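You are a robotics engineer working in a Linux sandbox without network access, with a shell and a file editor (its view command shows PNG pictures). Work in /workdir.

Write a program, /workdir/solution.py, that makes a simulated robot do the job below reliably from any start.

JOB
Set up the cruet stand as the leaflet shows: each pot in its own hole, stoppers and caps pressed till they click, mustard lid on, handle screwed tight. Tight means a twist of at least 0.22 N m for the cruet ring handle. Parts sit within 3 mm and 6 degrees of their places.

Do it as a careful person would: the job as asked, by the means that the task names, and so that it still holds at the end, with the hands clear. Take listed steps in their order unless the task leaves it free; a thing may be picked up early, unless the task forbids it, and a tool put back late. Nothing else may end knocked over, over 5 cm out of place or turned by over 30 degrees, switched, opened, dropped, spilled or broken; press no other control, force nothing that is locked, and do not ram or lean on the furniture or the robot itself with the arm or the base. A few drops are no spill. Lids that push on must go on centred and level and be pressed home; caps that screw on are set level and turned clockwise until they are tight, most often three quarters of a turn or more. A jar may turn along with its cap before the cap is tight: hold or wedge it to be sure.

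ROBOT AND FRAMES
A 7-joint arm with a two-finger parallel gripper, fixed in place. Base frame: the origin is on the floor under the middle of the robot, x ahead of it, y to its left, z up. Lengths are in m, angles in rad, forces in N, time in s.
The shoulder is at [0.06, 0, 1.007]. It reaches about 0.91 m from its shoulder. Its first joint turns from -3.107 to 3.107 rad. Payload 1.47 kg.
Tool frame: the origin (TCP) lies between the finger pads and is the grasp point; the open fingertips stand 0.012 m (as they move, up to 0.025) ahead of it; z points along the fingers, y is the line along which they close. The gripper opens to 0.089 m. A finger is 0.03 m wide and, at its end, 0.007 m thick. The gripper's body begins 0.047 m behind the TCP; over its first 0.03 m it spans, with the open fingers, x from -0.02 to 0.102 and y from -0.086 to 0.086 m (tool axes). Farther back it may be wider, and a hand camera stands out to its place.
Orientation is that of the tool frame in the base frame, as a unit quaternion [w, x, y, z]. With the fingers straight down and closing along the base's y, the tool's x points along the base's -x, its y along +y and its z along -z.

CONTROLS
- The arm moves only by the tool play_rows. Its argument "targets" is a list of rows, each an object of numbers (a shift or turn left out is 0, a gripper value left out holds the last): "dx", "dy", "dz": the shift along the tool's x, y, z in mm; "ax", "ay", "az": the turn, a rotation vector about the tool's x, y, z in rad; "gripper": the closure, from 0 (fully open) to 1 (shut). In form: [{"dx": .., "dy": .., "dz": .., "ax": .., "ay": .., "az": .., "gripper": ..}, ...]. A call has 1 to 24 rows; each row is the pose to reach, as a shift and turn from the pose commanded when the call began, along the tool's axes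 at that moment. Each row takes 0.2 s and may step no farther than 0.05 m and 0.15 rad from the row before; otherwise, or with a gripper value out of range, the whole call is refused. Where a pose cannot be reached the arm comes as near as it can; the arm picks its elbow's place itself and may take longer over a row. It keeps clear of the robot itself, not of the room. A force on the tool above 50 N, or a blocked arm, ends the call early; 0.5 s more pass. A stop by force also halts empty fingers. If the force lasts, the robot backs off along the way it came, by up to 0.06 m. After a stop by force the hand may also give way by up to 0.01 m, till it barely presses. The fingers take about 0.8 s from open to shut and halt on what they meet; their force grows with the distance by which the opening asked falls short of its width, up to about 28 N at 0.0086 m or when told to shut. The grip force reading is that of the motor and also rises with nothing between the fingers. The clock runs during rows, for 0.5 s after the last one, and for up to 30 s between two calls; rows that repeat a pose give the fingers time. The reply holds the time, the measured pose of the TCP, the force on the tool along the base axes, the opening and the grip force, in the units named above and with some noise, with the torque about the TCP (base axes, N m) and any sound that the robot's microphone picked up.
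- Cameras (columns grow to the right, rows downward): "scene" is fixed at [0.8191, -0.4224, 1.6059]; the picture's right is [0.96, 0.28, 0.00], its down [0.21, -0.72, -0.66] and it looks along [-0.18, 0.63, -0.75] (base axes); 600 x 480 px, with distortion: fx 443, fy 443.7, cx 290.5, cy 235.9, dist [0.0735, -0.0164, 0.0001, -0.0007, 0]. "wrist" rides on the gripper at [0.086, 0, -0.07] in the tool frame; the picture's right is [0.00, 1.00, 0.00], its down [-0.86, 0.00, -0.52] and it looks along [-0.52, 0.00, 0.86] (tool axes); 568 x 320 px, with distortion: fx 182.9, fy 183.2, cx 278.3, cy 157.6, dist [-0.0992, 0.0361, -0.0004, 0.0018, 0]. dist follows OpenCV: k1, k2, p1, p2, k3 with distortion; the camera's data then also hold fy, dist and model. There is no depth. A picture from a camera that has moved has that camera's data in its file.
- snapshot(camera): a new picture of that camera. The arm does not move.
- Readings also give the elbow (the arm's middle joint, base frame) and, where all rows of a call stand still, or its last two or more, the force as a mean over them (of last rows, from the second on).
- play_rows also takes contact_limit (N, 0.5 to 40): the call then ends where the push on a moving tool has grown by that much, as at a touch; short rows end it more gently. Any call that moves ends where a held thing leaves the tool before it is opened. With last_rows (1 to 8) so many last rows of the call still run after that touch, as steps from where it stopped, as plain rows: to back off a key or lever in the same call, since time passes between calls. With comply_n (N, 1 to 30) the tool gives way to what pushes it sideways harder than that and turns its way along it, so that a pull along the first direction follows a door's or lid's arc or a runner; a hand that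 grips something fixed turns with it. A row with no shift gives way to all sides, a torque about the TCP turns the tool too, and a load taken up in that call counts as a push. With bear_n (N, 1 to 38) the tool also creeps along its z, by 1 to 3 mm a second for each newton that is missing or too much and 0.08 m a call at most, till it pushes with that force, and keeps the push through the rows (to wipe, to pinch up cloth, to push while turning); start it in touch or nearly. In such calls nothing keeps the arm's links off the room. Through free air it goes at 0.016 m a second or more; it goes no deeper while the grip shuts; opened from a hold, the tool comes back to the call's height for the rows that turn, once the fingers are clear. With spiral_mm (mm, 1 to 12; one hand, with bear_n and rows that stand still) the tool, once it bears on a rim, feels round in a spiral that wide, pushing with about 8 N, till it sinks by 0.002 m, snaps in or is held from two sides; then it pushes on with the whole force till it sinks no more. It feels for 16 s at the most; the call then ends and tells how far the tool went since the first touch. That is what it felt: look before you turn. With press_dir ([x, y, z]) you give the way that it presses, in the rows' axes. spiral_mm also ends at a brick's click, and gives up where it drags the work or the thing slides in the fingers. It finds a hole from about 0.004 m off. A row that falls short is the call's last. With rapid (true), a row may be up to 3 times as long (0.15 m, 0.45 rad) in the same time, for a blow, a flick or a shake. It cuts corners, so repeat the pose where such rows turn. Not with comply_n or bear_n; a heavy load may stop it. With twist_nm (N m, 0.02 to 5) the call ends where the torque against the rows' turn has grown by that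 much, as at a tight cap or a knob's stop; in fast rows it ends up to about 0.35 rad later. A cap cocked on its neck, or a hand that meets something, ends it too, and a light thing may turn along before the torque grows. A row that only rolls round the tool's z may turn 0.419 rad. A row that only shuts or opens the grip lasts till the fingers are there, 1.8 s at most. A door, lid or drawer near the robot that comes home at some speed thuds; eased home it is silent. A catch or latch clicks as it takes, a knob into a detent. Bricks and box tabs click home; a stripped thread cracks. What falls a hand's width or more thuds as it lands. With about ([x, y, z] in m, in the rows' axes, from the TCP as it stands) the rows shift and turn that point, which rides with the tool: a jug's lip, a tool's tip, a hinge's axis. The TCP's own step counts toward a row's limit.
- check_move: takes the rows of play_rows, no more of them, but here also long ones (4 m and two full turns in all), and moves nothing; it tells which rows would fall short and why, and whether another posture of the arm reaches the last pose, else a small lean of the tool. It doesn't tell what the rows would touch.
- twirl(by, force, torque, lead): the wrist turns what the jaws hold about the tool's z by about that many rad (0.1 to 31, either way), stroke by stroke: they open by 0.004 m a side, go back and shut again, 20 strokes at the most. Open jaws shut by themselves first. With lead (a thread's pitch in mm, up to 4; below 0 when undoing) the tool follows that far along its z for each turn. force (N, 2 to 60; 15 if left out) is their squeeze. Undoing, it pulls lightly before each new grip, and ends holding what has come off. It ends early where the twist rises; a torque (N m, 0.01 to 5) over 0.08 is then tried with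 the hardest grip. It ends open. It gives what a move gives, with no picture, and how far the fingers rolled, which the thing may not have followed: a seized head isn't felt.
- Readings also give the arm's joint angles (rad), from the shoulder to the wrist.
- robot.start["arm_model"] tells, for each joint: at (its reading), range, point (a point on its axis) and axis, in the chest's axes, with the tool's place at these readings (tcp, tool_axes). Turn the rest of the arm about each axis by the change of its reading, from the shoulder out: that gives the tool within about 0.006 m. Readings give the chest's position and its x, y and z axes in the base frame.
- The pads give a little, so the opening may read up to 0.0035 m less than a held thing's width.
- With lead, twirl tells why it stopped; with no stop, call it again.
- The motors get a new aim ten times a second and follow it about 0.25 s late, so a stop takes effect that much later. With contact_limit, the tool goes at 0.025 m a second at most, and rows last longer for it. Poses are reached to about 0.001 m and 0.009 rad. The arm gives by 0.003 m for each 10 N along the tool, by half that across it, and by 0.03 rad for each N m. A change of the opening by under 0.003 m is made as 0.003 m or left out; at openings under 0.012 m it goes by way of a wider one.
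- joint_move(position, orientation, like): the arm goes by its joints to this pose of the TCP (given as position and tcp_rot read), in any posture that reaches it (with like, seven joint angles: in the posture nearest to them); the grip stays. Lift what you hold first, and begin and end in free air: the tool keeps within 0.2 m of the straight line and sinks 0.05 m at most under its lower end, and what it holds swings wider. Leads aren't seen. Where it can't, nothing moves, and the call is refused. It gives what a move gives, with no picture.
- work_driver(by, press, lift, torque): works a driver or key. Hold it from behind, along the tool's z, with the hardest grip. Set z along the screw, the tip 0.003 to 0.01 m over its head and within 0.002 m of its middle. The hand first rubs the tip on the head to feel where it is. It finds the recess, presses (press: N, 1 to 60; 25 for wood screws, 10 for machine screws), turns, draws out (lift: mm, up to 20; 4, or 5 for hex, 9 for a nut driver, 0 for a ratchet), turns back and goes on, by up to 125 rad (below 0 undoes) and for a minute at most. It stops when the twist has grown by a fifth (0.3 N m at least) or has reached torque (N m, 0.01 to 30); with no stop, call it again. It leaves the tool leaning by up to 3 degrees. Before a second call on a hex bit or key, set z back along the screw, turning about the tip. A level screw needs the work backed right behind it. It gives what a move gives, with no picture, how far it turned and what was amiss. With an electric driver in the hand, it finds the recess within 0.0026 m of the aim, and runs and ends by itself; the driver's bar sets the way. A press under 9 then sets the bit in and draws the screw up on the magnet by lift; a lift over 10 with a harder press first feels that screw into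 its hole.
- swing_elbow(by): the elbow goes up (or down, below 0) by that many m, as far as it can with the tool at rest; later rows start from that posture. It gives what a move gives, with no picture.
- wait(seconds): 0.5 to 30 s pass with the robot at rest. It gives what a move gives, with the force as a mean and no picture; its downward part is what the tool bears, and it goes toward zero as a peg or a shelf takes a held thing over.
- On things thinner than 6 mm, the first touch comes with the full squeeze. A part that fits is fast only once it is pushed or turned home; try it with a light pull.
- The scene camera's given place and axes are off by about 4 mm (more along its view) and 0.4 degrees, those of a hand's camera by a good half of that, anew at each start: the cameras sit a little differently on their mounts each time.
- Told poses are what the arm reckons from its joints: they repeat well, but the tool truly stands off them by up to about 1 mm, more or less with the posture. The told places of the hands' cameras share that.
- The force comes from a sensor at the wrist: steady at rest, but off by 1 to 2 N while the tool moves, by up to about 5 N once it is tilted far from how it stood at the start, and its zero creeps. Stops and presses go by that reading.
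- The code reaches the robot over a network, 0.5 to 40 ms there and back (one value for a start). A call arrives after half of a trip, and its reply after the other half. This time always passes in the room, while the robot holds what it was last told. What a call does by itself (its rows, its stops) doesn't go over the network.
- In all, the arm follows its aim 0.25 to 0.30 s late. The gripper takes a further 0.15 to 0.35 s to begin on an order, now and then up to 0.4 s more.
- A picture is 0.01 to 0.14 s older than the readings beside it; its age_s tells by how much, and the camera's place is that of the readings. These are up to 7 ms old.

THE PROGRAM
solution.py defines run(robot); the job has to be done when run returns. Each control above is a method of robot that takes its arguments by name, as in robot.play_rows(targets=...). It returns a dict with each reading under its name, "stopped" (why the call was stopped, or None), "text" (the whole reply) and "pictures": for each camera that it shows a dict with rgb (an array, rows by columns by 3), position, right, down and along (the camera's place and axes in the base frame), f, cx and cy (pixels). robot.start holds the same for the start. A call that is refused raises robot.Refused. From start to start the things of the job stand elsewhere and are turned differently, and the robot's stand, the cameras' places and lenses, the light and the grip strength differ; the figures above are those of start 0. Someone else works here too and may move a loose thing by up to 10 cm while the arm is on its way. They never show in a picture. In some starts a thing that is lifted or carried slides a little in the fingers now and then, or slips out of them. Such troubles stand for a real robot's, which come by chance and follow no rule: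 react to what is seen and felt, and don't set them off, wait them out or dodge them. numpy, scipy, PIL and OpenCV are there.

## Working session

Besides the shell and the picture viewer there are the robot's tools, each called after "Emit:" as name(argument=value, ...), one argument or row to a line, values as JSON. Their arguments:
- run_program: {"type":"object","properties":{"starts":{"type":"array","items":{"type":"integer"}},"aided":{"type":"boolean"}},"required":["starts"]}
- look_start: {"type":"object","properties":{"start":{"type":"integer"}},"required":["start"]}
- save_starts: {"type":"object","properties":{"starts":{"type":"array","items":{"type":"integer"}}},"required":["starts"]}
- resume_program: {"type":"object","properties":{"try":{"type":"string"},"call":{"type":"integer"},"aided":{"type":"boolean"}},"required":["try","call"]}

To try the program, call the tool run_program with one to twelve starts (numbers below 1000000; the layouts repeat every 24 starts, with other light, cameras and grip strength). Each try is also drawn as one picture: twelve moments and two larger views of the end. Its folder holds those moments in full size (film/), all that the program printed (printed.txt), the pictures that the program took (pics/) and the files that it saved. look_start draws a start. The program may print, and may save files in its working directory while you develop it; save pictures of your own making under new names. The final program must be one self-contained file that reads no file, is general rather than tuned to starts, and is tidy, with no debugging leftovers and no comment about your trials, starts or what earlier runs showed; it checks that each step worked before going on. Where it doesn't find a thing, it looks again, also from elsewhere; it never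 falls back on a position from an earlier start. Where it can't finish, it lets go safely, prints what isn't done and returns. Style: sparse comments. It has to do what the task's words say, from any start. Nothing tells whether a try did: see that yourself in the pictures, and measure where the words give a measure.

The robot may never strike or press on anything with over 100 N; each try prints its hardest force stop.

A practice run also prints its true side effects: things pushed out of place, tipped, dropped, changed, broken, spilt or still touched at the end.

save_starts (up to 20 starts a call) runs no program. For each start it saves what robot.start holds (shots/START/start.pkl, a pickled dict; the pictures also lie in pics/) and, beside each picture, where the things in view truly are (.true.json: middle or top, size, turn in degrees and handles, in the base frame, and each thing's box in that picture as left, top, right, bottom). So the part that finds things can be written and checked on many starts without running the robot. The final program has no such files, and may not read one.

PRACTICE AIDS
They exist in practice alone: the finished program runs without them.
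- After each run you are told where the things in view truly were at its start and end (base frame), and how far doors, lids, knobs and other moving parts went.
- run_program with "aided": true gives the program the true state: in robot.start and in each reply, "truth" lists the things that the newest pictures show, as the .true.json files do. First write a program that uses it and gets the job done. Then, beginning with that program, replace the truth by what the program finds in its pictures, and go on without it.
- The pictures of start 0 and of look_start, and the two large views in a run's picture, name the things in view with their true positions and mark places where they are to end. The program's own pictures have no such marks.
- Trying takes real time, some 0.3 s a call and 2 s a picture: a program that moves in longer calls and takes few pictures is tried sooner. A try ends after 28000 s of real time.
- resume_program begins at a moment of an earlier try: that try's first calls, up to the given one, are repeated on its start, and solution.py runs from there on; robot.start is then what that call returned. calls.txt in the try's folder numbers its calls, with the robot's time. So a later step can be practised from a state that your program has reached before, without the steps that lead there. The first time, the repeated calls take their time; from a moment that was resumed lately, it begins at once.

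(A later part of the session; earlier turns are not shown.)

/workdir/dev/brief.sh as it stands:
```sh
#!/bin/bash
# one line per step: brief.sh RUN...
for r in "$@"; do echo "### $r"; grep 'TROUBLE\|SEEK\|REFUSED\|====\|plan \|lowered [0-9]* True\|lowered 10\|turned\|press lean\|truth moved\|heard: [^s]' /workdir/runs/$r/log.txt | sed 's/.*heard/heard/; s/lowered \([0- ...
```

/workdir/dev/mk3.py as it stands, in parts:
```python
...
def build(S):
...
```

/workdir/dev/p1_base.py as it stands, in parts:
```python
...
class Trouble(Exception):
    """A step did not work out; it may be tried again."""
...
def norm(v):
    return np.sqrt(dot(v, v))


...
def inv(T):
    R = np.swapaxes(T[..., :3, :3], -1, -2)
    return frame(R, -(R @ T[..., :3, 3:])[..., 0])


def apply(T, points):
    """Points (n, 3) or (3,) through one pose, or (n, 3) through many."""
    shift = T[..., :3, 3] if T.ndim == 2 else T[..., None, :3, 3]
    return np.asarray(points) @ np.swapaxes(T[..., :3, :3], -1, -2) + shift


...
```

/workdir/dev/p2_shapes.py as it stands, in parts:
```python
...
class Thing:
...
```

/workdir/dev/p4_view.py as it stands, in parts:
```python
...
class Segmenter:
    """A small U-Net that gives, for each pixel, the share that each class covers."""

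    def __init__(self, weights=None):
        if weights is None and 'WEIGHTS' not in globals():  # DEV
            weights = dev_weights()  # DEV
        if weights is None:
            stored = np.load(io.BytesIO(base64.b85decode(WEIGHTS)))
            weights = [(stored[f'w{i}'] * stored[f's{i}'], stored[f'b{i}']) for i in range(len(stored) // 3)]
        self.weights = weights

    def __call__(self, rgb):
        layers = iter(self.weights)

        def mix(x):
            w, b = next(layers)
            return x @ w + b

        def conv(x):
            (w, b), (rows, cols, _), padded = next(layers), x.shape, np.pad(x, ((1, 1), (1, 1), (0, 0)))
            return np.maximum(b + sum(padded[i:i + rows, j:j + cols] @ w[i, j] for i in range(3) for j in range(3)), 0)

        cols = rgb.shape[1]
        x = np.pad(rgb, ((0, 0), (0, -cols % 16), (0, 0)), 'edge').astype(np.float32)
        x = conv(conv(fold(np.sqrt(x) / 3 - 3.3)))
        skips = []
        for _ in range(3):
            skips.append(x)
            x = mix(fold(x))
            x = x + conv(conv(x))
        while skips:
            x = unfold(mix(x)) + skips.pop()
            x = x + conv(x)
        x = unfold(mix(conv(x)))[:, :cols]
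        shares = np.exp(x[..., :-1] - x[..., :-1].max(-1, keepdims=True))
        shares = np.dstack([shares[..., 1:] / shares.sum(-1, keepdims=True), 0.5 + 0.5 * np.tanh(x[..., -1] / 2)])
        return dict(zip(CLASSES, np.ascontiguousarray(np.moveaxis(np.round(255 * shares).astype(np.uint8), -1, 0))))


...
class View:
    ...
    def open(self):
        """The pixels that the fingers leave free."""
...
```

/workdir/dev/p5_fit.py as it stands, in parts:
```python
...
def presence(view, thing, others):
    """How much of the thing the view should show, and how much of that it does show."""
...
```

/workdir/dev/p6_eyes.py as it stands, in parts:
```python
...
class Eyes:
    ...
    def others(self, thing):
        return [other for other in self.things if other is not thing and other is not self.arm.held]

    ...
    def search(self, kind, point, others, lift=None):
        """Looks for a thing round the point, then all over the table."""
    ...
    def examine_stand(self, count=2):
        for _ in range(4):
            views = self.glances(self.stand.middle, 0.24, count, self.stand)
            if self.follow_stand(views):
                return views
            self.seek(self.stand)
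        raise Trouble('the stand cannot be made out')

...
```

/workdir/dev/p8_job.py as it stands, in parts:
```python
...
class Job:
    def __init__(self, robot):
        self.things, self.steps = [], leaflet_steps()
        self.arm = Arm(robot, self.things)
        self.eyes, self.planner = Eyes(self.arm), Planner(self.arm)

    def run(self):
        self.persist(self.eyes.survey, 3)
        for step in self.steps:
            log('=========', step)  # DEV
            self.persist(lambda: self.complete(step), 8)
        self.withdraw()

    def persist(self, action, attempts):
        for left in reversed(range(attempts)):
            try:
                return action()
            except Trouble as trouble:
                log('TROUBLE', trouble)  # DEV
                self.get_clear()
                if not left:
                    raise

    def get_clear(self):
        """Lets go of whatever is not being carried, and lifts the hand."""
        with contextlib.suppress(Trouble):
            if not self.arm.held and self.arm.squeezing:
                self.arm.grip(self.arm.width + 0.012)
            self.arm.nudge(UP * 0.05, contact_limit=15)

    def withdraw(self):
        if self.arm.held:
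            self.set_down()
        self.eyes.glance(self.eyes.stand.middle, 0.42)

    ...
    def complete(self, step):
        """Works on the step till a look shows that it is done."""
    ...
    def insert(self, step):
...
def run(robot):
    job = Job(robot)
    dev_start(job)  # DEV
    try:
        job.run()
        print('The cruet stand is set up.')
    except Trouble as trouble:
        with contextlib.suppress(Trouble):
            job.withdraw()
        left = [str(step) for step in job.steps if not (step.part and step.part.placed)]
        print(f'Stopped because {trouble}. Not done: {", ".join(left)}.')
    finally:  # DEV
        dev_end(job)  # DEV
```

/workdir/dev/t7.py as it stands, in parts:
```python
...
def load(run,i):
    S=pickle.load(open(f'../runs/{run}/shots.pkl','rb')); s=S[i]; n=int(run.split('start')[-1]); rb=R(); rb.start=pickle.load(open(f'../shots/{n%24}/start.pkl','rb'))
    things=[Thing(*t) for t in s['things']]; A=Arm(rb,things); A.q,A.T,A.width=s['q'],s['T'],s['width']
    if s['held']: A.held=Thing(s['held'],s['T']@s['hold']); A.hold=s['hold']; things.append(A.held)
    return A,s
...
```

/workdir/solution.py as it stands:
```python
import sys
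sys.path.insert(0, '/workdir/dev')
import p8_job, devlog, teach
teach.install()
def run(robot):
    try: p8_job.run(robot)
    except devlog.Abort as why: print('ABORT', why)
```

```bash
cd /workdir/dev; export OPENBLAS_NUM_THREADS=1; python3 - <<'E'
p='p8_job.py'; s=open(p).read()
a=s.index("    def run(self):"); b=s.index("    def persist(self")
s=s[:a]+'''    def run(self):
        self.persist(self.eyes.survey, 3)
        for _ in range(3):
            for step in self.left():
                log('=========', step)  # DEV
                self.persist(lambda: self.complete(step), 8)
            self.persist(self.inspect, 3)
            if not self.left():
                return self.withdraw()
        raise Trouble('the parts do not stay on the stand')

    def left(self):
        return [step for step in self.steps if not (step.part and step.part.placed)]

    def inspect(self):
        """Looks the whole stand over; a part that is missing has to be put on again."""
        views = self.eyes.examine_stand(3)
        for step in self.steps:
            seen = [presence(view, step.part, self.eyes.others(step.part)) for view in views]
            log('  inspect', step.kind, np.round(seen, 2).tolist())  # DEV
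            if max((share for visible, share in seen if visible > 0.3), default=1) < 0.25:
                step.part.placed = step.tight = False

'''+s[b:]
s=s.replace('''        left = [str(step) for step in job.steps if not (step.part and step.part.placed)]
        print(f'Stopped because {trouble}. Not done: {", ".join(left)}.')''','''        print(f'Stopped because {trouble}. Not done: {", ".join(map(str, job.left())) or "the last check"}.')''')
open(p,'w').write(s)
E
cat > build.py <<'E'
# build.py NET [OUT] : one self-contained file
import sys,re,io,glob,base64,pickle,numpy as np
src=[]
for f in sorted(glob.glob('/workdir/dev/p[1-8]_*.py')):
    lines=[l for l in open(f).read().split('\n') if not l.rstrip().endswith('# DEV')]
    src.append('\n'.join(lines).strip('\n'))
text='\n\n\n'.join(src)
old=text[text.index("    def __init__(self, weights=None):"):text.index("    def __call__(self, rgb):")]
text=text.replace(old,'''    def __init__(self):
        stored = np.load(io.BytesIO(base64.b85decode(WEIGHTS.replace('\\n', ''))))
        self.weights = [(stored[f'w{i}'] * stored[f's{i}'], stored[f'b{i}']) for i in range(len(stored) // 3)]

''')
A={}
for i,(w,b) in enumerate(pickle.load(open(sys.argv[1],'rb'))):
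    s=(np.abs(w).reshape(-1,w.shape[-1]).max(0)/127+1e-12).astype('f'); A[f'w{i}']=np.round(w/s).astype(np.int8); A[f's{i}']=s; A[f'b{i}']=b.astype('f')
buf=io.BytesIO(); np.savez_compressed(buf,**A); b=base64.b85encode(buf.getvalue()).decode()
text+="\n\n\n# ---------------------------------------------------------------- the segmenter's weights\n\nWEIGHTS = '''\n"+'\n'.join(b[i:i+120] for i in range(0,len(b),120))+"\n'''\n"
out=sys.argv[2] if len(sys.argv)>2 else '/workdir/solution.py'
open(out,'w').write(text); print(out,len(text),'bytes',text.count('\n'),'lines')
assert 'DEV' not in text.split("WEIGHTS = '''")[0] and not re.search(r'\blog\w*\(',text.split("WEIGHTS = '''")[0])
E
python3 build.py ../nets/n5.pkl /tmp/sol_test.py; cd /tmp; python3 -c "
import sol_test as s,pickle,numpy as np,sys,time
sys.path.insert(0,'/workdir/dev'); import p4_view
S=pickle.load(open('/workdir/runs/022_start62/shots.pkl','rb')); a=s.Segmenter(); b=p4_view.Segmenter(pickle.load(open('/workdir/nets/n5.pkl','rb')))
t=time.time(); m=a(S[60]['rgb'][:288]); print(time.time()-t); n=b(S[60]['rgb'][:288]); print({k:float(np.abs(m[k].astype(int)-n[k]).mean().round(3)) for k in m})
"; python3 -m pyflakes /tmp/sol_test.py 2>&1 | head; cat /workdir/nets/n6.log
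```

```text
/tmp/sol_test.py 324131 bytes 3778 lines
0.10191202163696289
{'board': 0.075, 'leaflet': 0.054, 'foot': 0.056, 'gallery': 0.06, 'sleeve': 0.003, 'mustard': 0.0, 'lid': 0.0, 'salt': 0.042, 'pepper': 0.028, 'cap': 0.016, 'oil': 0.01, 'vinegar': 0.013, 'stopper': 0.002, 'handle': 0.011, 'mark': 0.155}
python3.13: No module named pyflakes
188912 params 3301 pictures
```

```bash
sleep 570; tail -n 2 /workdir/nets/n6.log
```

```text
5500 loss 0.5595 edge 0.3661 555s
6000 loss 0.5406 edge 0.3569 604s
```

```bash
while pgrep -f train.py >/dev/null; do sleep 10; done; tail -n 3 /workdir/nets/n6.log
```

```text
Still running in the background as job /tmp/bash_jobs.1000/2fe1daac0a85 (pid 6406).
```

```bash
cd /workdir; tail -n 2 nets/n6.log; cp nets/n6.pkl nets/current.pkl; cat solution.py; sed -i 's/^teach.install()//; s/; teach.install()//' solution.py; echo ----; cat solution.py
```

```text
29500 loss 0.2776 edge 0.2701 2844s
30000 loss 0.2695 edge 0.2717 2896s
import sys
sys.path.insert(0, '/workdir/dev')
import p8_job, devlog, teach
teach.install()
def run(robot):
    try: p8_job.run(robot)
    except devlog.Abort as why: print('ABORT', why)
----
import sys
sys.path.insert(0, '/workdir/dev')
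import p8_job, devlog, teach

def run(robot):
    try: p8_job.run(robot)
    except devlog.Abort as why: print('ABORT', why)
```

Emit:
run_program(
  starts=[159,165,167,162,157,145,153,163],
  aided=true,
)

```text
start 159: the program ran to its end; ended at 1902 s after 1080 calls; force stops 0; side effects: none; picture: runs/023_start159/film.png
truly, at the start (base frame, m): cruet stand foot middle [0.481, 0.401, 0.789], turned -63.0 degrees; cruet spacer sleeve middle [0.734, 0.021, 0.753], turned -134.0 degrees; cruet gallery plate middle [0.726, 0.192, 0.77], turned 133.0 degrees; stoneware oil cruet middle [0.304, 0.706, 0.805], turned -105.0 degrees; stoneware vinegar cruet middle [0.369, 0.602, 0.805], turned 75.0 degrees; china salt pot middle [0.176, 0.672, 0.78], turned 95.0 degrees; china pepper pot middle [0.24, 0.505, 0.78], turned 177.0 degrees; stoneware mustard pot middle [0.655, 0.059, 0.775], turned -55.0 degrees; mustard pot lid middle [0.389, 0.195, 0.754], turned -85.0 degrees; cruet stopper middle [0.218, 0.438, 0.762], turned 137.0 degrees; cruet stopper middle [0.036, 0.654, 0.752], turned -142.0 degrees; shaker cap middle [0.132, 0.62, 0.757], turned 43.0 degrees; shaker cap middle [0.321, 0.526, 0.757], turned -51.0 degrees; cruet ring handle middle [0.502, 0.091, 0.755], turned 30.0 degrees; cruet pot board middle [0.247, 0.567, 0.751], turned -47.0 degrees
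truly, at the end (base frame, m): cruet stand foot middle [0.481, 0.401, 0.789], turned -63.0 degrees; cruet gallery plate middle [0.48, 0.4, 0.805], turned -63.0 degrees; stoneware oil cruet middle [0.482, 0.466, 0.819], turned 27.0 degrees; stoneware vinegar cruet middle [0.536, 0.363, 0.819], turned 26.0 degrees; china salt pot middle [0.419, 0.443, 0.794], turned 176.0 degrees; china pepper pot middle [0.479, 0.326, 0.794], turned 40.0 degrees; stoneware mustard pot middle [0.447, 0.384, 0.789], turned 98.0 degrees; mustard pot lid middle [0.447, 0.383, 0.823], turned 54.0 degrees; cruet stopper middle [0.265, 0.435, 0.762], turned 142.0 degrees; cruet stopper middle [0.036, 0.654, 0.752], turned -142.0 degrees; shaker cap middle [0.419, 0.443, 0.827], turned -19.0 degrees; shaker cap middle [0.479, 0.326, 0.827], turned 156.0 degrees; cruet ring handle middle [0.502, 0.091, 0.755], turned 30.0 degrees; cruet pot board middle [0.247, 0.567, 0.751], turned -47.0 degrees
ABORT too long

start 165: the program ran to its end; ended at 1383 s after 899 calls; force stops 0; side effects: none; picture: runs/023_start165/film.png
truly, at the start (base frame, m): cruet stand foot middle [0.406, 0.311, 0.789], turned 37.0 degrees; cruet spacer sleeve middle [0.536, -0.113, 0.753], turned -51.0 degrees; cruet gallery plate middle [0.648, 0.113, 0.77], turned -57.0 degrees; stoneware oil cruet middle [0.335, 0.617, 0.797], turned 137.0 degrees; stoneware vinegar cruet middle [0.042, 0.67, 0.763], turned -131.0 degrees; china salt pot middle [-0.017, 0.563, 0.757], turned 44.0 degrees; china pepper pot middle [0.249, 0.436, 0.78], turned 111.0 degrees; stoneware mustard pot middle [0.57, -0.024, 0.775], turned -127.0 degrees; mustard pot lid middle [0.521, 0.195, 0.762],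 turned -135.0 degrees; cruet stopper middle [0.357, 0.501, 0.762], turned -26.0 degrees; cruet stopper middle [0.076, 0.467, 0.762], turned 20.0 degrees; shaker cap middle [-0.017, 0.467, 0.754], turned -169.0 degrees; shaker cap middle [0.212, 0.399, 0.757], turned -132.0 degrees; cruet ring handle middle [0.57, 0.243, 0.756], turned -103.0 degrees; cruet pot board middle [0.166, 0.498, 0.751], turned -45.0 degrees
truly, at the end (base frame, m): cruet stand foot middle [0.405, 0.309, 0.789], turned 36.0 degrees; cruet gallery plate middle [0.405, 0.308, 0.805], turned 35.0 degrees; stoneware oil cruet middle [0.335, 0.617, 0.797], turned 137.0 degrees; stoneware vinegar cruet middle [0.479, 0.515, 0.797], turned -18.0 degrees; china salt pot middle [0.371, 0.242, 0.794], turned -53.0 degrees; china pepper pot middle [0.479, 0.317, 0.794], turned -106.0 degrees; stoneware mustard pot middle [0.427, 0.278, 0.789], turned -30.0 degrees; mustard pot lid middle [0.427, 0.278, 0.823], turned 180.0 degrees; cruet stopper middle [0.357, 0.501, 0.762], turned -26.0 degrees; cruet stopper middle [0.076, 0.467, 0.762], turned 20.0 degrees; shaker cap middle [0.371, 0.242, 0.827], turned -155.0 degrees; shaker cap middle [0.479, 0.317, 0.827], turned 54.0 degrees; cruet ring handle middle [0.57, 0.243, 0.756], turned -103.0 degrees; cruet pot board middle [0.166, 0.498, 0.751], turned -45.0 degrees; cruet stand leaflet middle [0.74, 0.321, 0.873], turned -43.0 degrees
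ABORT too many troubles

start 167: the program ran to its end; ended at 366 s after 252 calls; force stops 0; side effects: cr lid is still touched; picture: runs/023_start167/film.png
truly, at the start (base frame, m): cruet stand foot middle [0.559, 0.177, 0.789], turned -47.0 degrees; cruet spacer sleeve middle [0.703, -0.144, 0.762], turned 39.0 degrees; cruet gallery plate middle [0.822, -0.064, 0.766], turned 120.0 degrees; stoneware oil cruet middle [0.364, 0.589, 0.764], turned -45.0 degrees; stoneware vinegar cruet middle [0.45, 0.371, 0.805], turned -144.0 degrees; china salt pot middle [0.232, 0.456, 0.78], turned -72.0 degrees; china pepper pot middle [0.377, 0.308, 0.78], turned -96.0 degrees; stoneware mustard pot middle [0.749, -0.228, 0.771], turned 54.0 degrees; mustard pot lid middle [0.605, -0.065, 0.762], turned 100.0 degrees; cruet stopper middle [0.306, 0.301, 0.762], turned 20.0 degrees; cruet stopper middle [0.366, 0.129, 0.752], turned -134.0 degrees; shaker cap middle [0.277, 0.241, 0.757], turned 127.0 degrees; shaker cap middle [0.121, 0.375, 0.755], turned 165.0 degrees; cruet ring handle middle [0.453, 0.058, 0.749], turned -58.0 degrees; cruet pot board middle [0.299, 0.352, 0.751], turned -45.0 degrees
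truly, at the end (base frame, m): cruet stand foot middle [0.559, 0.177, 0.789], turned -47.0 degrees; cruet gallery plate middle [0.558, 0.176, 0.805], turned -49.0 degrees; stoneware oil cruet middle [0.364, 0.589, 0.764], turned -45.0 degrees; stoneware vinegar cruet middle [0.45, 0.371, 0.805], turned -144.0 degrees; china salt pot middle [0.488, 0.203, 0.794], turned 105.0 degrees; china pepper pot middle [0.575, 0.103, 0.794], turned 141.0 degrees; stoneware mustard pot middle [0.53, 0.15, 0.789], turned -54.0 degrees; mustard pot lid middle [0.524, 0.143, 1.244], turned -55.0 degrees; cruet stopper middle [0.306, 0.301, 0.762], turned 20.0 degrees; cruet stopper middle [0.366, 0.129, 0.752], turned -134.0 degrees; shaker cap middle [0.277, 0.241, 0.757], turned 127.0 degrees; shaker cap middle [0.121, 0.375, 0.755], turned 165.0 degrees; cruet ring handle middle [0.453, 0.058, 0.749], turned -58.0 degrees
Stopped because there is no place to put the lid down. Not done: the lid on the mustard, the cap on the pepper, the cap on the salt, the vinegar on the gallery, the oil on the gallery, the stopper on the vinegar, the stopper on the oil, the handle on the gallery.

start 162: the program ran to its end; ended at 652 s after 471 calls; force stops 0; side effects: none; picture: runs/023_start162/film.png
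truly, at the start (base frame, m): cruet stand foot middle [0.498, 0.397, 0.789], turned -49.0 degrees; cruet spacer sleeve middle [0.606, 0.005, 0.762], turned 38.0 degrees; cruet gallery plate middle [0.68, 0.201, 0.771], turned -45.0 degrees; stoneware oil cruet middle [0.312, 0.779, 0.763], turned 134.0 degrees; stoneware vinegar cruet middle [0.425, 0.689, 0.763], turned -38.0 degrees; china salt pot middle [0.335, 0.506, 0.78], turned -148.0 degrees; china pepper pot middle [0.127, 0.52, 0.78], turned -139.0 degrees; stoneware mustard pot middle [0.665, -0.03, 0.771], turned 23.0 degrees; mustard pot lid middle [0.553, 0.144, 0.762], turned -40.0 degrees; cruet stopper middle [0.199, 0.485, 0.762], turned 43.0 degrees; cruet stopper middle [0.451, 0.538, 0.754], turned 126.0 degrees; shaker cap middle [0.194, 0.575, 0.757], turned 103.0 degrees; shaker cap middle [0.15, 0.665, 0.757], turned -125.0 degrees; cruet ring handle middle [0.478, 0.199, 0.754], turned 11.0 degrees
truly, at the end (base frame, m): cruet stand foot middle [0.498, 0.397, 0.789], turned -49.0 degrees; cruet gallery plate middle [0.497, 0.396, 0.805], turned -50.0 degrees; stoneware oil cruet middle [0.312, 0.779, 0.763], turned 134.0 degrees; stoneware vinegar cruet middle [0.425, 0.689, 0.763], turned -38.0 degrees; china salt pot middle [0.429, 0.425, 0.794], turned 26.0 degrees; china pepper pot middle [0.512, 0.323, 0.794], turned 154.0 degrees; stoneware mustard pot middle [0.47, 0.372, 0.789], turned -92.0 degrees; mustard pot lid middle [0.47, 0.371, 0.823], turned -80.0 degrees; cruet stopper middle [0.199, 0.485, 0.762], turned 43.0 degrees; cruet stopper middle [0.451, 0.538, 0.754], turned 126.0 degrees; shaker cap middle [0.645, 0.034, 0.757], turned -138.0 degrees; shaker cap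 middle [0.15, 0.665, 0.757], turned -125.0 degrees; cruet ring handle middle [0.477, 0.199, 0.754], turned 11.0 degrees; cruet stand leaflet middle [0.834, 0.383, 0.873], turned -42.0 degrees; cruet gallery board middle [0.638, 0.159, 0.75], turned -45.0 degrees
ABORT too many troubles

start 157: the program crashed; ended at 625 s after 450 calls; force stops 0; side effects: cr oil is still touched; picture: runs/023_start157/film.png
truly, at the start (base frame, m): cruet stand foot middle [0.494, 0.249, 0.789], turned -53.0 degrees; cruet spacer sleeve middle [0.766, -0.031, 0.762], turned 100.0 degrees; cruet gallery plate middle [0.681, 0.066, 0.771], turned -45.0 degrees; stoneware oil cruet middle [0.314, 0.564, 0.805], turned 46.0 degrees; stoneware vinegar cruet middle [0.376, 0.492, 0.805], turned -7.0 degrees; china salt pot middle [0.203, 0.328, 0.78], turned -59.0 degrees; china pepper pot middle [0.145, 0.368, 0.78], turned 79.0 degrees; stoneware mustard pot middle [0.605, -0.086, 0.775], turned -1.0 degrees; mustard pot lid middle [0.546, -0.034, 0.762], turned -45.0 degrees; cruet stopper middle [0.181, 0.473, 0.762], turned -50.0 degrees; cruet stopper middle [0.301, 0.281, 0.754], turned 46.0 degrees; shaker cap middle [0.146, 0.548, 0.757], turned -70.0 degrees; shaker cap middle [0.348, 0.328, 0.749], turned 21.0 degrees; cruet ring handle middle [0.438, 0.019, 0.754], turned -82.0 degrees; cruet pot board middle [0.234, 0.455, 0.751], turned -52.0 degrees
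truly, at the end (base frame, m): cruet stand foot middle [0.494, 0.249, 0.789], turned -53.0 degrees; cruet gallery plate middle [0.493, 0.248, 0.805], turned -53.0 degrees; stoneware oil cruet middle [0.393, 0.147, 1.046], turned 62.0 degrees; stoneware vinegar cruet middle [0.554, 0.22, 0.819], turned 150.0 degrees; china salt pot middle [0.425, 0.279, 0.794], turned 126.0 degrees; china pepper pot middle [0.504, 0.175, 0.794], turned -76.0 degrees; stoneware mustard pot middle [0.462, 0.225, 0.789], turned -146.0 degrees; mustard pot lid middle [0.462, 0.225, 0.823], turned 47.0 degrees; cruet stopper middle [0.181, 0.473, 0.762], turned -50.0 degrees; cruet stopper middle [0.301, 0.281, 0.754], turned 46.0 degrees; shaker cap middle [0.504, 0.175, 0.827], turned 34.0 degrees; shaker cap middle [0.425, 0.279, 0.827], turned 59.0 degrees; cruet ring handle middle [0.438, 0.019, 0.754], turned -82.0 degrees; cruet gallery board middle [0.64, 0.025, 0.75], turned -45.0 degrees
Traceback (most recent call last):
  File "solution.py", line 6, in run
    try: p8_job.run(robot)
         ~~~~~~~~~~^^^^^^^
  File "/workdir/dev/p8_job.py", line 377, in run
    job.run()
    ~~~~~~~^^
  File "/workdir/dev/p8_job.py", line 54, in run
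    self.persist(lambda: self.complete(step), 8)
    ~~~~~~~~~~~~^^^^^^^^^^^^^^^^^^^^^^^^^^^^^^^^
  File "/workdir/dev/p8_job.py", line 75, in persist
    return action()
  File "/workdir/dev/p8_job.py", line 54, in <lambda>
    self.persist(lambda: self.complete(step), 8)
                         ~~~~~~~~~~~~~^^^^^^
  File "/workdir/dev/p8_job.py", line 115, in complete
    self.set_down()
    ~~~~~~~~~~~~~^^
  File "/workdir/dev/p8_job.py", line 226, in set_down
    spots = [*self.planner.rests(part), *self.planner.rests(part, (180,))]
            ^^^^^^^^^^^^^^^^^^^^^^^^^^^^^^^^^^^^^^^^^^^^^^^^^^^^^^^^^^^^^^
  File "/workdir/dev/p7_plan.py", line 203, in rests
    for spot in free_spots(self.arm.things, part, self.arm.chain.shoulder):
                ~~~~~~~~~~^^^^^^^^^^^^^^^^^^^^^^^^^^^^^^^^^^^^^^^^^^^^^^^^
  File "/workdir/dev/p7_plan.py", line 157, in free_spots
    np.maximum.at(height, tuple(((skin[:, :2] - corner) / cell).astype(int).T), skin[:, 2])
    ~~~~~~~~~~~~~^^^^^^^^^^^^^^^^^^^^^^^^^^^^^^^^^^^^^^^^^^^^^^^^^^^^^^^^^^^^^^^^^^^^^^^^^^
IndexError: index 316 is out of bounds for axis 0 with size 300

start 145: the program crashed; ended at 675 s after 468 calls; force stops 0; side effects: cr lid is still touched; picture: runs/023_start145/film.png
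truly, at the start (base frame, m): cruet stand foot middle [0.472, 0.248, 0.789], turned -43.0 degrees; cruet spacer sleeve middle [0.745, -0.052, 0.762], turned -159.0 degrees; cruet gallery plate middle [0.681, 0.066, 0.771], turned -45.0 degrees; stoneware oil cruet middle [0.291, 0.448, 0.805], turned -33.0 degrees; stoneware vinegar cruet middle [0.446, 0.486, 0.797], turned 142.0 degrees; china salt pot middle [0.298, 0.351, 0.78], turned 80.0 degrees; china pepper pot middle [0.111, 0.352, 0.78], turned -178.0 degrees; stoneware mustard pot middle [0.591, -0.089, 0.775], turned -161.0 degrees; mustard pot lid middle [0.509, -0.054, 0.759], turned 133.0 degrees; cruet stopper middle [0.188, 0.407, 0.762], turned 153.0 degrees; cruet stopper middle [0.223, 0.299, 0.762], turned -176.0 degrees; shaker cap middle [0.396, 0.406, 0.757], turned -166.0 degrees; shaker cap middle [0.143, 0.473, 0.757], turned 174.0 degrees; cruet ring handle middle [0.355, 0.133, 0.749], turned 153.0 degrees; cruet pot board middle [0.223, 0.43, 0.751], turned -52.0 degrees
truly, at the end (base frame, m): cruet stand foot middle [0.472, 0.248, 0.789], turned -43.0 degrees; cruet gallery plate middle [0.471, 0.247, 0.805], turned -44.0 degrees; stoneware oil cruet middle [0.291, 0.448, 0.805], turned -33.0 degrees; stoneware vinegar cruet middle [0.446, 0.486, 0.797], turned 142.0 degrees; china salt pot middle [0.399, 0.269, 0.794], turned -41.0 degrees; china pepper pot middle [0.494, 0.177, 0.794], turned 49.0 degrees; stoneware mustard pot middle [0.446, 0.221, 0.789], turned 127.0 degrees; mustard pot lid middle [0.4, 0.212, 1.287], turned 28.0 degrees; cruet stopper middle [0.188, 0.407, 0.762], turned 153.0 degrees; cruet stopper middle [0.223, 0.299, 0.762], turned -176.0 degrees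; shaker cap middle [0.396, 0.406, 0.757], turned -166.0 degrees; shaker cap middle [0.143, 0.473, 0.757], turned 174.0 degrees; cruet ring handle middle [0.355, 0.133, 0.749], turned 153.0 degrees
Traceback (most recent call last):
  File "solution.py", line 6, in run
    try: p8_job.run(robot)
         ~~~~~~~~~~^^^^^^^
  File "/workdir/dev/p8_job.py", line 377, in run
    job.run()
    ~~~~~~~^^
  File "/workdir/dev/p8_job.py", line 54, in run
    self.persist(lambda: self.complete(step), 8)
    ~~~~~~~~~~~~^^^^^^^^^^^^^^^^^^^^^^^^^^^^^^^^
  File "/workdir/dev/p8_job.py", line 75, in persist
    return action()
  File "/workdir/dev/p8_job.py", line 54, in <lambda>
    self.persist(lambda: self.complete(step), 8)
                         ~~~~~~~~~~~~~^^^^^^
  File "/workdir/dev/p8_job.py", line 115, in complete
    self.set_down()
    ~~~~~~~~~~~~~^^
  File "/workdir/dev/p8_job.py", line 226, in set_down
    spots = [*self.planner.rests(part), *self.planner.rests(part, (180,))]
            ^^^^^^^^^^^^^^^^^^^^^^^^^^^^^^^^^^^^^^^^^^^^^^^^^^^^^^^^^^^^^^
  File "/workdir/dev/p7_plan.py", line 203, in rests
    for spot in free_spots(self.arm.things, part, self.arm.chain.shoulder):
                ~~~~~~~~~~^^^^^^^^^^^^^^^^^^^^^^^^^^^^^^^^^^^^^^^^^^^^^^^^
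  File "/workdir/dev/p7_plan.py", line 157, in free_spots
    np.maximum.at(height, tuple(((skin[:, :2] - corner) / cell).astype(int).T), skin[:, 2])
    ~~~~~~~~~~~~~^^^^^^^^^^^^^^^^^^^^^^^^^^^^^^^^^^^^^^^^^^^^^^^^^^^^^^^^^^^^^^^^^^^^^^^^^^
IndexError: index -1560 is out of bounds for axis 0 with size 300

start 153: the program crashed; ended at 643 s after 422 calls; force stops 0; side effects: cr pepper is still touched; picture: runs/023_start153/film.png
truly, at the start (base frame, m): cruet stand foot middle [0.536, 0.376, 0.789], turned -41.0 degrees; cruet spacer sleeve middle [0.69, 0.031, 0.762], turned 0.0 degrees; cruet gallery plate middle [0.723, 0.173, 0.771], turned -44.0 degrees; stoneware oil cruet middle [0.364, 0.636, 0.805], turned 62.0 degrees; stoneware vinegar cruet middle [0.162, 0.737, 0.763], turned -136.0 degrees; china salt pot middle [0.212, 0.4, 0.78], turned 131.0 degrees; china pepper pot middle [0.294, 0.479, 0.78], turned -168.0 degrees; stoneware mustard pot middle [0.812, 0.049, 0.771], turned -172.0 degrees; mustard pot lid middle [0.409, 0.207, 0.754], turned -110.0 degrees; cruet stopper middle [0.48, 0.538, 0.754], turned 159.0 degrees; cruet stopper middle [0.105, 0.553, 0.762], turned -171.0 degrees; shaker cap middle [0.195, 0.464, 0.757], turned -39.0 degrees; shaker cap middle [0.145, 0.491, 0.757], turned -105.0 degrees; cruet ring handle middle [0.486, 0.125, 0.754], turned 42.0 degrees; cruet pot board middle [0.272, 0.534, 0.751], turned -45.0 degrees
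truly, at the end (base frame, m): cruet stand foot middle [0.535, 0.375, 0.789], turned -42.0 degrees; cruet gallery plate middle [0.534, 0.374, 0.805], turned -44.0 degrees; stoneware oil cruet middle [0.364, 0.636, 0.805], turned 62.0 degrees; stoneware vinegar cruet middle [0.162, 0.737, 0.763], turned -136.0 degrees; china salt pot middle [0.212, 0.4, 0.78], turned 131.0 degrees; china pepper pot middle [0.552, 0.369, 1.242], turned 9.0 degrees; stoneware mustard pot middle [0.509, 0.347, 0.789], turned -111.0 degrees; mustard pot lid middle [0.409, 0.207, 0.754], turned -110.0 degrees; cruet stopper middle [0.48, 0.538, 0.754], turned 159.0 degrees; cruet stopper middle [0.105, 0.553, 0.762], turned -171.0 degrees; shaker cap middle [0.195, 0.464, 0.757], turned -39.0 degrees; shaker cap middle [0.145, 0.491, 0.757], turned -105.0 degrees; cruet ring handle middle [0.486, 0.125, 0.754], turned 42.0 degrees
Traceback (most recent call last):
  File "solution.py", line 6, in run
    try: p8_job.run(robot)
         ~~~~~~~~~~^^^^^^^
  File "/workdir/dev/p8_job.py", line 377, in run
    job.run()
    ~~~~~~~^^
  File "/workdir/dev/p8_job.py", line 54, in run
    self.persist(lambda: self.complete(step), 8)
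    ~~~~~~~~~~~~^^^^^^^^^^^^^^^^^^^^^^^^^^^^^^^^
  File "/workdir/dev/p8_job.py", line 75, in persist
    return action()
  File "/workdir/dev/p8_job.py", line 54, in <lambda>
    self.persist(lambda: self.complete(step), 8)
                         ~~~~~~~~~~~~~^^^^^^
  File "/workdir/dev/p8_job.py", line 115, in complete
    self.set_down()
    ~~~~~~~~~~~~~^^
  File "/workdir/dev/p8_job.py", line 226, in set_down
    spots = [*self.planner.rests(part), *self.planner.rests(part, (180,))]
            ^^^^^^^^^^^^^^^^^^^^^^^^^^^^^^^^^^^^^^^^^^^^^^^^^^^^^^^^^^^^^^
  File "/workdir/dev/p7_plan.py", line 203, in rests
    for spot in free_spots(self.arm.things, part, self.arm.chain.shoulder):
                ~~~~~~~~~~^^^^^^^^^^^^^^^^^^^^^^^^^^^^^^^^^^^^^^^^^^^^^^^^
  File "/workdir/dev/p7_plan.py", line 157, in free_spots
    np.maximum.at(height, tuple(((skin[:, :2] - corner) / cell).astype(int).T), skin[:, 2])
    ~~~~~~~~~~~~~^^^^^^^^^^^^^^^^^^^^^^^^^^^^^^^^^^^^^^^^^^^^^^^^^^^^^^^^^^^^^^^^^^^^^^^^^^
IndexError: index -335 is out of bounds for axis 0 with size 300

start 163: the program ran to its end; ended at 1866 s after 1246 calls; force stops 0; side effects: none; picture: runs/023_start163/film.png
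truly, at the start (base frame, m): cruet stand foot middle [0.598, 0.312, 0.789], turned -48.0 degrees; cruet spacer sleeve middle [0.783, -0.097, 0.762], turned 67.0 degrees; cruet gallery plate middle [0.811, 0.064, 0.771], turned -49.0 degrees; stoneware oil cruet middle [0.392, 0.58, 0.805], turned -78.0 degrees; stoneware vinegar cruet middle [0.544, 0.59, 0.763], turned -41.0 degrees; china salt pot middle [0.526, 0.414, 0.768], turned -130.0 degrees; china pepper pot middle [0.355, 0.288, 0.78], turned -108.0 degrees; stoneware mustard pot middle [0.739, -0.026, 0.775], turned -49.0 degrees; mustard pot lid middle [0.628, 0.096, 0.759], turned -41.0 degrees; cruet stopper middle [0.31, 0.533, 0.762], turned -54.0 degrees; cruet stopper middle [0.258, 0.585, 0.754], turned 150.0 degrees; shaker cap middle [0.185, 0.433, 0.757], turned -134.0 degrees; shaker cap middle [0.421, 0.415, 0.757], turned 99.0 degrees; cruet ring handle middle [0.583, 0.015, 0.754], turned 2.0 degrees; cruet pot board middle [0.343, 0.463, 0.751], turned -45.0 degrees
truly, at the end (base frame, m): cruet stand foot middle [0.598, 0.312, 0.789], turned -48.0 degrees; cruet gallery plate middle [0.597, 0.311, 0.805], turned -47.0 degrees; stoneware oil cruet middle [0.392, 0.58, 0.805], turned -78.0 degrees; stoneware vinegar cruet middle [0.544, 0.59, 0.763], turned -41.0 degrees; china salt pot middle [0.526, 0.336, 0.794], turned -80.0 degrees; china pepper pot middle [0.616, 0.239, 0.794], turned -169.0 degrees; stoneware mustard pot middle [0.571, 0.286, 0.789], turned 159.0 degrees; mustard pot lid middle [0.571, 0.286, 0.823], turned -33.0 degrees; shaker cap middle [0.185, 0.433, 0.757], turned -134.0 degrees; shaker cap middle [0.501, 0.215, 0.755], turned 65.0 degrees; cruet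 ring handle middle [0.583, 0.015, 0.754], turned 2.0 degrees; cruet gallery board middle [0.767, 0.025, 0.75], turned -49.0 degrees; cruet pot board middle [0.343, 0.463, 0.751], turned -45.0 degrees; cruet stand leaflet middle [0.928, 0.279, 0.873], turned -48.0 degrees
ABORT too many troubles
```

```bash
cd /workdir/dev; W=1300 ./brief.sh 023_start159 023_start165 023_start167 023_start162 023_start157 023_start145 023_start153 023_start163
```

```text
### 023_start159
 sleeve: | L10F [ 0.332 1.011 55.972] | L5T [-2.468 -0.389 -0.428] |TROUBLE the sleeve is not where it was gallery: mustard: pepper: salt: |TROUBLE the salt slipped out lid: cap: cap: |TROUBLE the fingers missed the cap |SEEK cap vinegar: | L10F [-0.066 0.19 32.56 ] | L5T [-1.066 -3.81 0.36 ] oil: |TROUBLE the oil slipped out |SEEK oil | p inf best 7.4 staged | REFUSED joint_move it found no way there; nothing moved stopper: | p inf best 20.0 staged | p inf best 20.0 staged | p inf best 20.0 staged | p inf best 20.0 staged | p inf best 20.0 staged | p inf best 20.0 staged | p inf best 20.0 staged | REFUSED joint_move it found no way there; nothing moved |TROUBLE the stopper on the vinegar does not stay in place | p inf best 20.0 staged | p inf best 20.0 staged | p inf best 20.0 staged | p inf best 20.0 staged | p inf best 20.0 staged | p inf best 20.0 staged | p inf best 20.0 staged |TROUBLE the stopper on the vinegar does not stay in place | p inf best 20.0 staged | p inf best 20.0 staged | p inf best 20.0 staged | p inf best 20.0 staged | p inf best 20.0 staged | p inf best 20.0 staged | p inf best 20.0 staged |TROUBLE the stopper on the vinegar does not stay in place | p inf best 20.0 staged |SEEK stopper | p inf best 20.0 staged | p inf best 20.0 staged | p inf best 20.0 stag

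### 023_start165
 sleeve: | p 4.1 best 4.1  |TROUBLE the sleeve is not where it was | p 4.2 best 4.2  | L10F [ 0.447 -0.154 0.477] |TROUBLE the sleeve is not where it was gallery: | L10F [ 0.497 -0.69 25.713] | L5T [ 0.197 -1.19 -0.487] mustard: | L10F [ 1.37 -0.948 0.934] pepper: salt: | p 4.1 best 4.1  lid: |SEEK lid |TROUBLE the lid is nowhere to be seen |SEEK lid | p 5.1 best 5.1  |TROUBLE the lid is not where it was | p 4.1 best 4.1  cap: cap: vinegar: | L10F [ 1.36 0.152 31.191] | L5T [ 3.16 -6.848 1.291] |SEEK gallery |SEEK gallery |SEEK gallery |SEEK gallery |TROUBLE the stand cannot be made out | p inf best 20.0 staged | p inf best 20.0 staged | p inf best 20.0 staged | p inf best 20.0 staged | p inf best 20.0 staged | p inf best 20.0 staged |TROUBLE the vinegar slipped out | p inf best 20.0 staged | p inf best 20.0 staged | p inf best 20.0 staged | p inf best 20.0 staged | p inf best 20.0 staged | p inf best 20.0 staged | p inf best 20.0 staged |TROUBLE the vinegar on the gallery does not stay in place

### 023_start167
 sleeve: | L10F [ 0.917 0.107 50.845] | L5T [-1.583 3.607 -1.655] gallery: mustard: | L10F [ 0.61 -0.295 -1.44 ] pepper: salt: lid: |TROUBLE the lid on the mustard does not go in |TROUBLE there is no place to put the lid down |TROUBLE there is no place to put the lid down |TROUBLE there is no place to put the lid down |TROUBLE there is no place to put the lid down |TROUBLE there is no place to put the lid down |TROUBLE there is no place to put the lid down |TROUBLE there is no place to put the lid down

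### 023_start162
 sleeve: gallery: mustard: pepper: |SEEK pepper | REFUSED joint_move it found no way there; nothing moved | REFUSED joint_move it found no way there; nothing moved | REFUSED joint_move it found no way there; nothing moved salt: lid: |SEEK stopper cap: |SEEK gallery |SEEK gallery |SEEK gallery |SEEK gallery |TROUBLE the stand cannot be made out |TROUBLE there is no place to put the cap down |TROUBLE there is no place to put the cap down |SEEK gallery |TROUBLE there is no place to look from |TROUBLE there is no place to look from |TROUBLE there is no place to look from

### 023_start157
 sleeve: |SEEK lid | L10F [-0.621 1.057 55.168] |TROUBLE the sleeve slipped out gallery: | L10F [-0.741 -0.039 -0.566] mustard: | L10F [ 0.158 -0.079 -0.892] pepper: | L10F [ 1.004 0.663 30.053] | L5T [ 2.804 -3.137 -1.547] salt: lid: cap: cap: vinegar: oil: |SEEK gallery |SEEK gallery |SEEK gallery |SEEK gallery |TROUBLE the stand cannot be made out

### 023_start145
 sleeve: |TROUBLE the sleeve on the foot does not go in gallery: | L10F [ 0.453 -0.412 -0.265] mustard: | L10F [ 0.695 0.211 -0.966] pepper: salt: lid: | p inf best 20.0 staged |SEEK gallery |SEEK gallery |SEEK gallery |SEEK gallery |TROUBLE the stand cannot be made out

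### 023_start153
 sleeve: gallery: | L10F [ 0.442 -0.06 -0.369] mustard: pepper: |TROUBLE the pepper on the gallery does not go in |TROUBLE the pepper on the gallery does not go in |TROUBLE the pepper on the gallery does not go in |TROUBLE the pepper on the gallery does not go in | L10F [ 0.699 0.853 24.428] | L5T [ 1.399 -5.147 24.128] | L5T [ 2.099 -2.947 23.828] |TROUBLE the pepper on the gallery does not go in | L10F [ 1.137 0.458 26.571] | L5T [-8.763 3.458 0.271] |SEEK gallery |SEEK gallery |SEEK gallery | REFUSED joint_move it found no way there; nothing moved |SEEK gallery | REFUSED joint_move it found no way there; nothing moved |TROUBLE the stand cannot be made out

### 023_start163
 sleeve: |TROUBLE the sleeve is not where it was |SEEK sleeve |TROUBLE the sleeve on the foot does not go in gallery: mustard: pepper: |TROUBLE the pepper on the gallery does not go in |SEEK salt |TROUBLE the pepper on the gallery does not go in salt: |SEEK gallery lid: | L10F [2.552 1.403 3.974] | L5T [ 1.352 -0.697 -0.926] cap: | p inf best 20.0 staged | p inf best 20.0 staged | p inf best 20.0 staged | p inf best 20.0 staged | p inf best 20.0 staged | p inf best 20.0 staged | p inf best 20.0 staged |TROUBLE the cap on the pepper does not stay in place | p inf best 20.0 staged | p inf best 20.0 staged | p inf best 20.0 staged | p inf best 20.0 staged | p inf best 20.0 staged | p inf best 20.0 staged | p inf best 20.0 staged |TROUBLE the cap on the pepper does not stay in place | p inf best 20.0 staged | p inf best 20.0 staged | p inf best 20.0 staged | p inf best 20.0 staged | p inf best 20.0 staged | p inf best 20.0 staged | p inf best 20.0 staged |TROUBLE the cap on the pepper does not stay in place | p inf best 20.0 staged | p inf best 20.0 staged | p inf best 20.0 staged | p inf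 best 20.0 staged | p inf best 20.0 staged | p inf best 20.0 staged | p inf best 20.0 staged |TROUBLE the cap on the pepper does not stay in place | p inf best 20.0 staged | p inf best 20.0 staged | 
```

```bash
cd /workdir/dev; export OPENBLAS_NUM_THREADS=1; (nohup python3 mk3.py ../nets/n6.pkl 1 ../runs/023_start159 ../runs/023_start165 ../runs/023_start167 ../runs/023_start162 ../runs/023_start157 ../runs/023_start145 ../runs/023_start153 ../runs/023_start163 > /tmp/a.txt 2>&1 &); grep -v '^    \. [0-9]* [0-9]' ../runs/023_start167/log.txt | sed -n '/= the lid/,$p' | cut -c1-150 | head -40
```

```text
========= the lid on the mustard
    . 217 picture #55
    . 219 picture #56
  examine lid 0.77 lead 0.21 [0.75 0.75] ERR [-0.8 -0.8  0.4] tilt 0/0
  off seat [  75.519 -215.31   -60.611] tilt 0
  plan lid direct 1.1 best 1.1 
  grasp lean 0 tilt 0 hold [-0.     0.    40.087] opening 36 away [ 0. -0.  1.] j7 -0.6
    . 222 picture #57
  confirm 0.72 shift 1.0
  confirmed ERR [-0.7 -0.6  0.2] tilt 0/0
  hold [-0.697  0.    40.466] lean 0.4
  in hand firm 0.63 [ 0.9 -0.1  0.6] 0.1 slid 0.62 [ 0.9 -0.1  0.5] 4.1 prior ERR [-2.3 -1.   0.2] tilt 0/0
    . 230 picture #58
  insert lean 1 tilt 1 hold [ 0.174 -0.055 41.083] opening 37 away [0. 0. 1.] j7 0.4
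  in hand firm 0.55 [-1.1  0.1 -0.8] -0.4 slid 0.52 [6.1 0.  7.5] 77.6 prior ERR [-0.6 -0.6 -0.2] tilt 0/0
    . 234 picture #59
  stand gallery 0.93 shift 1.0
  host moved [ 0.747  0.428 -0.496] ERR [ 0.1 -0.1 -0.5] tilt 0/0
  in hand firm 0.54 [ 0.4 -0.   0.2] -0.0 slid 0.59 [-5.2 -0.  11. ] -10.3 prior ERR [-2.4 -0.3  0.5] tilt 0/0
    . 238 picture #60
  stand gallery 0.94 shift 0.2
  host moved [-0.653  0.038 -0.138] ERR [-0.5 -0.2 -0.6] tilt 0/0
  insert lean -10 tilt 10 hold [-3.517 -0.02  51.108] opening 37 away [ 0. -0.  1.] j7 2.3
  in hand firm 0.56 [-2. -0. -2.] -0.4 slid 0.33 [ 28.1   0.  -19.2] 65.0 prior ERR [ 4.2  7.2 -9. ] tilt 0/11
    . 240 picture #61
  stand gallery 0.89 shift 0.8
  host moved [-0.368 -0.449 -0.132] ERR [-1.3 -0.8 -0.8] tilt 0/0
  in hand firm 0.56 [-0.4 -0.  -0.5] -0.1 slid 0.59 [ 16.7   0.  -17.9] 15.9 prior ERR [ 4.8  8.5 -6.6] tilt 0/11
    . 244 picture #62
  stand gallery 0.91 shift 0.2
  host moved [ 0.149  0.072 -0.159] ERR [-1.1 -0.6 -0.9] tilt 0/0
TROUBLE the lid on the mustard does not go in
TROUBLE there is no place to put the lid down
TROUBLE there is no place to put the lid down
TROUBLE there is no place to put the lid down
TROUBLE there is no place to put the lid down
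TROUBLE there is no place to put the lid down
TROUBLE there is no place to put the lid down
TROUBLE there is no place to put the lid down
END, cpu 52
```

```bash
cd /workdir/dev; export OPENBLAS_NUM_THREADS=1; cat > slides.py <<'E'
from p2_shapes import *
import sys
for r in sys.argv[1:]:
    S=pickle.load(open(r+'/shots.pkl','rb')); first=None; out=[]; n=0
    for i,s in enumerate(S):
        if not s['held']: first=None; continue
        c=[t for t in s['truth'] if NAMES.get(t['name'])==s['held']]; m=Thing(s['held'],s['T']@s['hold']).middle
        if not c: continue
        t=min(c,key=lambda t:norm(m-t['centre']))
        if norm(m-t['centre'])>.06: continue
        p=apply(inv(s['T']),np.array(t['centre']))
        if first is None or first[0]!=s['held']:
            first=[s['held'],p,s['hold'],0]; n+=1; d0=(p-Thing(s['held'],s['hold']).middle)*1e3
            if norm(d0)>3.2: out.append('%s#%d first %s'%(s['held'],i,d0.round(0)))
            continue
        tilt=np.degrees(np.arccos(np.clip((s['T']@first[2])[2,2],-1,1))); dt=min(abs(tilt-t['tilt']),abs(180-tilt-t['tilt']) if s['held']=='sleeve' else 999)
        d=(p-first[1])*1e3
        if norm(d)>2.5 or dt>3.5+first[3]: out.append('%s#%d %s dt%.0f g%s'%(s['held'],i,d.round(0),dt,(-s['T'][2,:3]).round(1))); first[1]=p; first[3]=dt
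    print(r.split('/')[-1],n,'holds:',' | '.join(out))
E
python3 slides.py ../runs/021_* ../runs/022_* ../runs/023_* | cut -c1-700
```

```text
021_start26 14 holds: gallery#24 first [2. 3. 1.] | pepper#57 [-3. -1. -1.] dt0 g[-0.9  0.   0.3] | salt#66 [ 3. -1.  0.] dt0 g[0. 0. 1.] | stopper#130 [ 1. -2. -0.] dt0 g[ 0. -0.  1.]
021_start28 10 holds: oil#105 [-1. -1.  3.] dt1 g[-0.2  0.   1. ]
021_start29 15 holds: cap#89 [1. 1. 0.] dt7 g[0. 0. 1.]
021_start30 13 holds: gallery#24 first [-1.  3. -1.] | pepper#91 [-2. -2. -0.] dt1 g[-1.   0.   0.2] | lid#109 [-2. -2.  0.] dt1 g[-0.  0.  1.] | cap#122 [-2.  2.  0.] dt0 g[-0.  0.  1.] | vinegar#140 [ 1. -1.  6.] dt0 g[0. 0. 1.] | stopper#160 [-1. -2.  0.] dt0 g[-0. -0.  1.]
022_start48 14 holds: cap#81 [-0. -0.  0.] dt6 g[-0.2 -0.   1. ]
022_start55 15 holds: 
022_start56 18 holds: mustard#35 [-2.  2. -0.] dt0 g[0. 0. 1.] | salt#54 [-3. -1. -0.] dt1 g[-1.  -0.   0.2] | lid#64 [2. 1. 0.] dt0 g[-0. -0.  1.] | cap#81 [-0. -1.  0.] dt4 g[-0.  0.  1.]
022_start58 13 holds: vinegar#89 [-0. -1.  3.] dt1 g[-0.3 -0.   0.9]
022_start60 16 holds: cap#85 [-1. -0. -0.] dt5 g[-0.2 -0.   1. ]
022_start61 21 holds: lid#75 [-2.  1.  0.] dt0 g[ 0. -0.  1.]
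022_start62 16 holds: gallery#56 first [-4. -1. -1.] | salt#98 [ 1. -1.  4.] dt0 g[-0. -0.  1.] | cap#129 [2. 1. 0.] dt6 g[ 0.2 -0.   1. ] | oil#148 [-1.  1.  3.] dt0 g[-0.2 -0.   1. ]
022_start63 0 holds: 
022_start64 20 holds: cap#85 [ 0. -0. -0.] dt5 g[-0.  0.  1.]
022_start66 15 holds: 
022_start69 0 holds: 
022_start71 4 holds: 
023_start145 11 holds: sleeve#15 first [-5. -0.  4.] | lid#73 [-1. -1.  0.] dt5 g[0. 0. 1.] | lid#82 first [ 10.  -0. -20.] | lid#96 first [  2.   1. -22.] | lid#97 [-1. -1. -0.] dt64 g[-0.9  0.   0.4]
023_start153 10 holds: pepper#91 first [13. -0. -7.] | pepper#92 [1. 0. 0.] dt10 g[-0.2 -0.   1. ]
023_start157 10 holds: salt#55 first [ 8.  0. -4.] | salt#56 [-0. -0. -0.] dt9 g[-0.1 -0.   1. ] | oil#108 [-1. -1.  3.] dt1 g[0. 0. 1.] | oil#119 [2. 1. 2.] dt1 g[0.3 0.  0.9]
023_start159 38 holds: sleeve#16 [-0.  1. -0.] dt4 g[-0.9 -0.   0.3] | stopper#128 first [-5. -1.  5.] | stopper#140 first [-9. -0.  8.] | stopper#158 first [ 5.  0. -6.] | stopper#162 first [-3. -1.  3.] | stopper#178 first [-9. -1.  7.] | stopper#186 first [-3. -0.  3.] | stopper#210 first [-4. -0.  5.]
023_start162 9 holds: 
023_start163 48 holds: salt#39 first [ 1.  0. -3.] | pepper#82 [2. 0. 1.] dt1 g[-0.1 -0.   1. ] | lid#109 first [ 5. -0. -9.] | lid#110 [-1.  0.  0.] dt8 g[0.1 0.  1. ] | lid#118 [ 1. -2. -0.] dt4 g[ 0. -0.  1.]
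023_start165 23 holds: mustard#49 [-1.  1.  3.] dt3 g[0. 0. 1.] | cap#145 [ 0. -0.  0.] dt4 g[-0.  0.  1.] | vinegar#184 first [ 4.  1. -1.] | vinegar#208 first [8. 0. 1.] | vinegar#216 first [ 3.  0. -0.] | vinegar#220 first [4. 1. 0.] | vinegar#224 first [ 4.  1. -1.]
023_start167 6 holds: 
```

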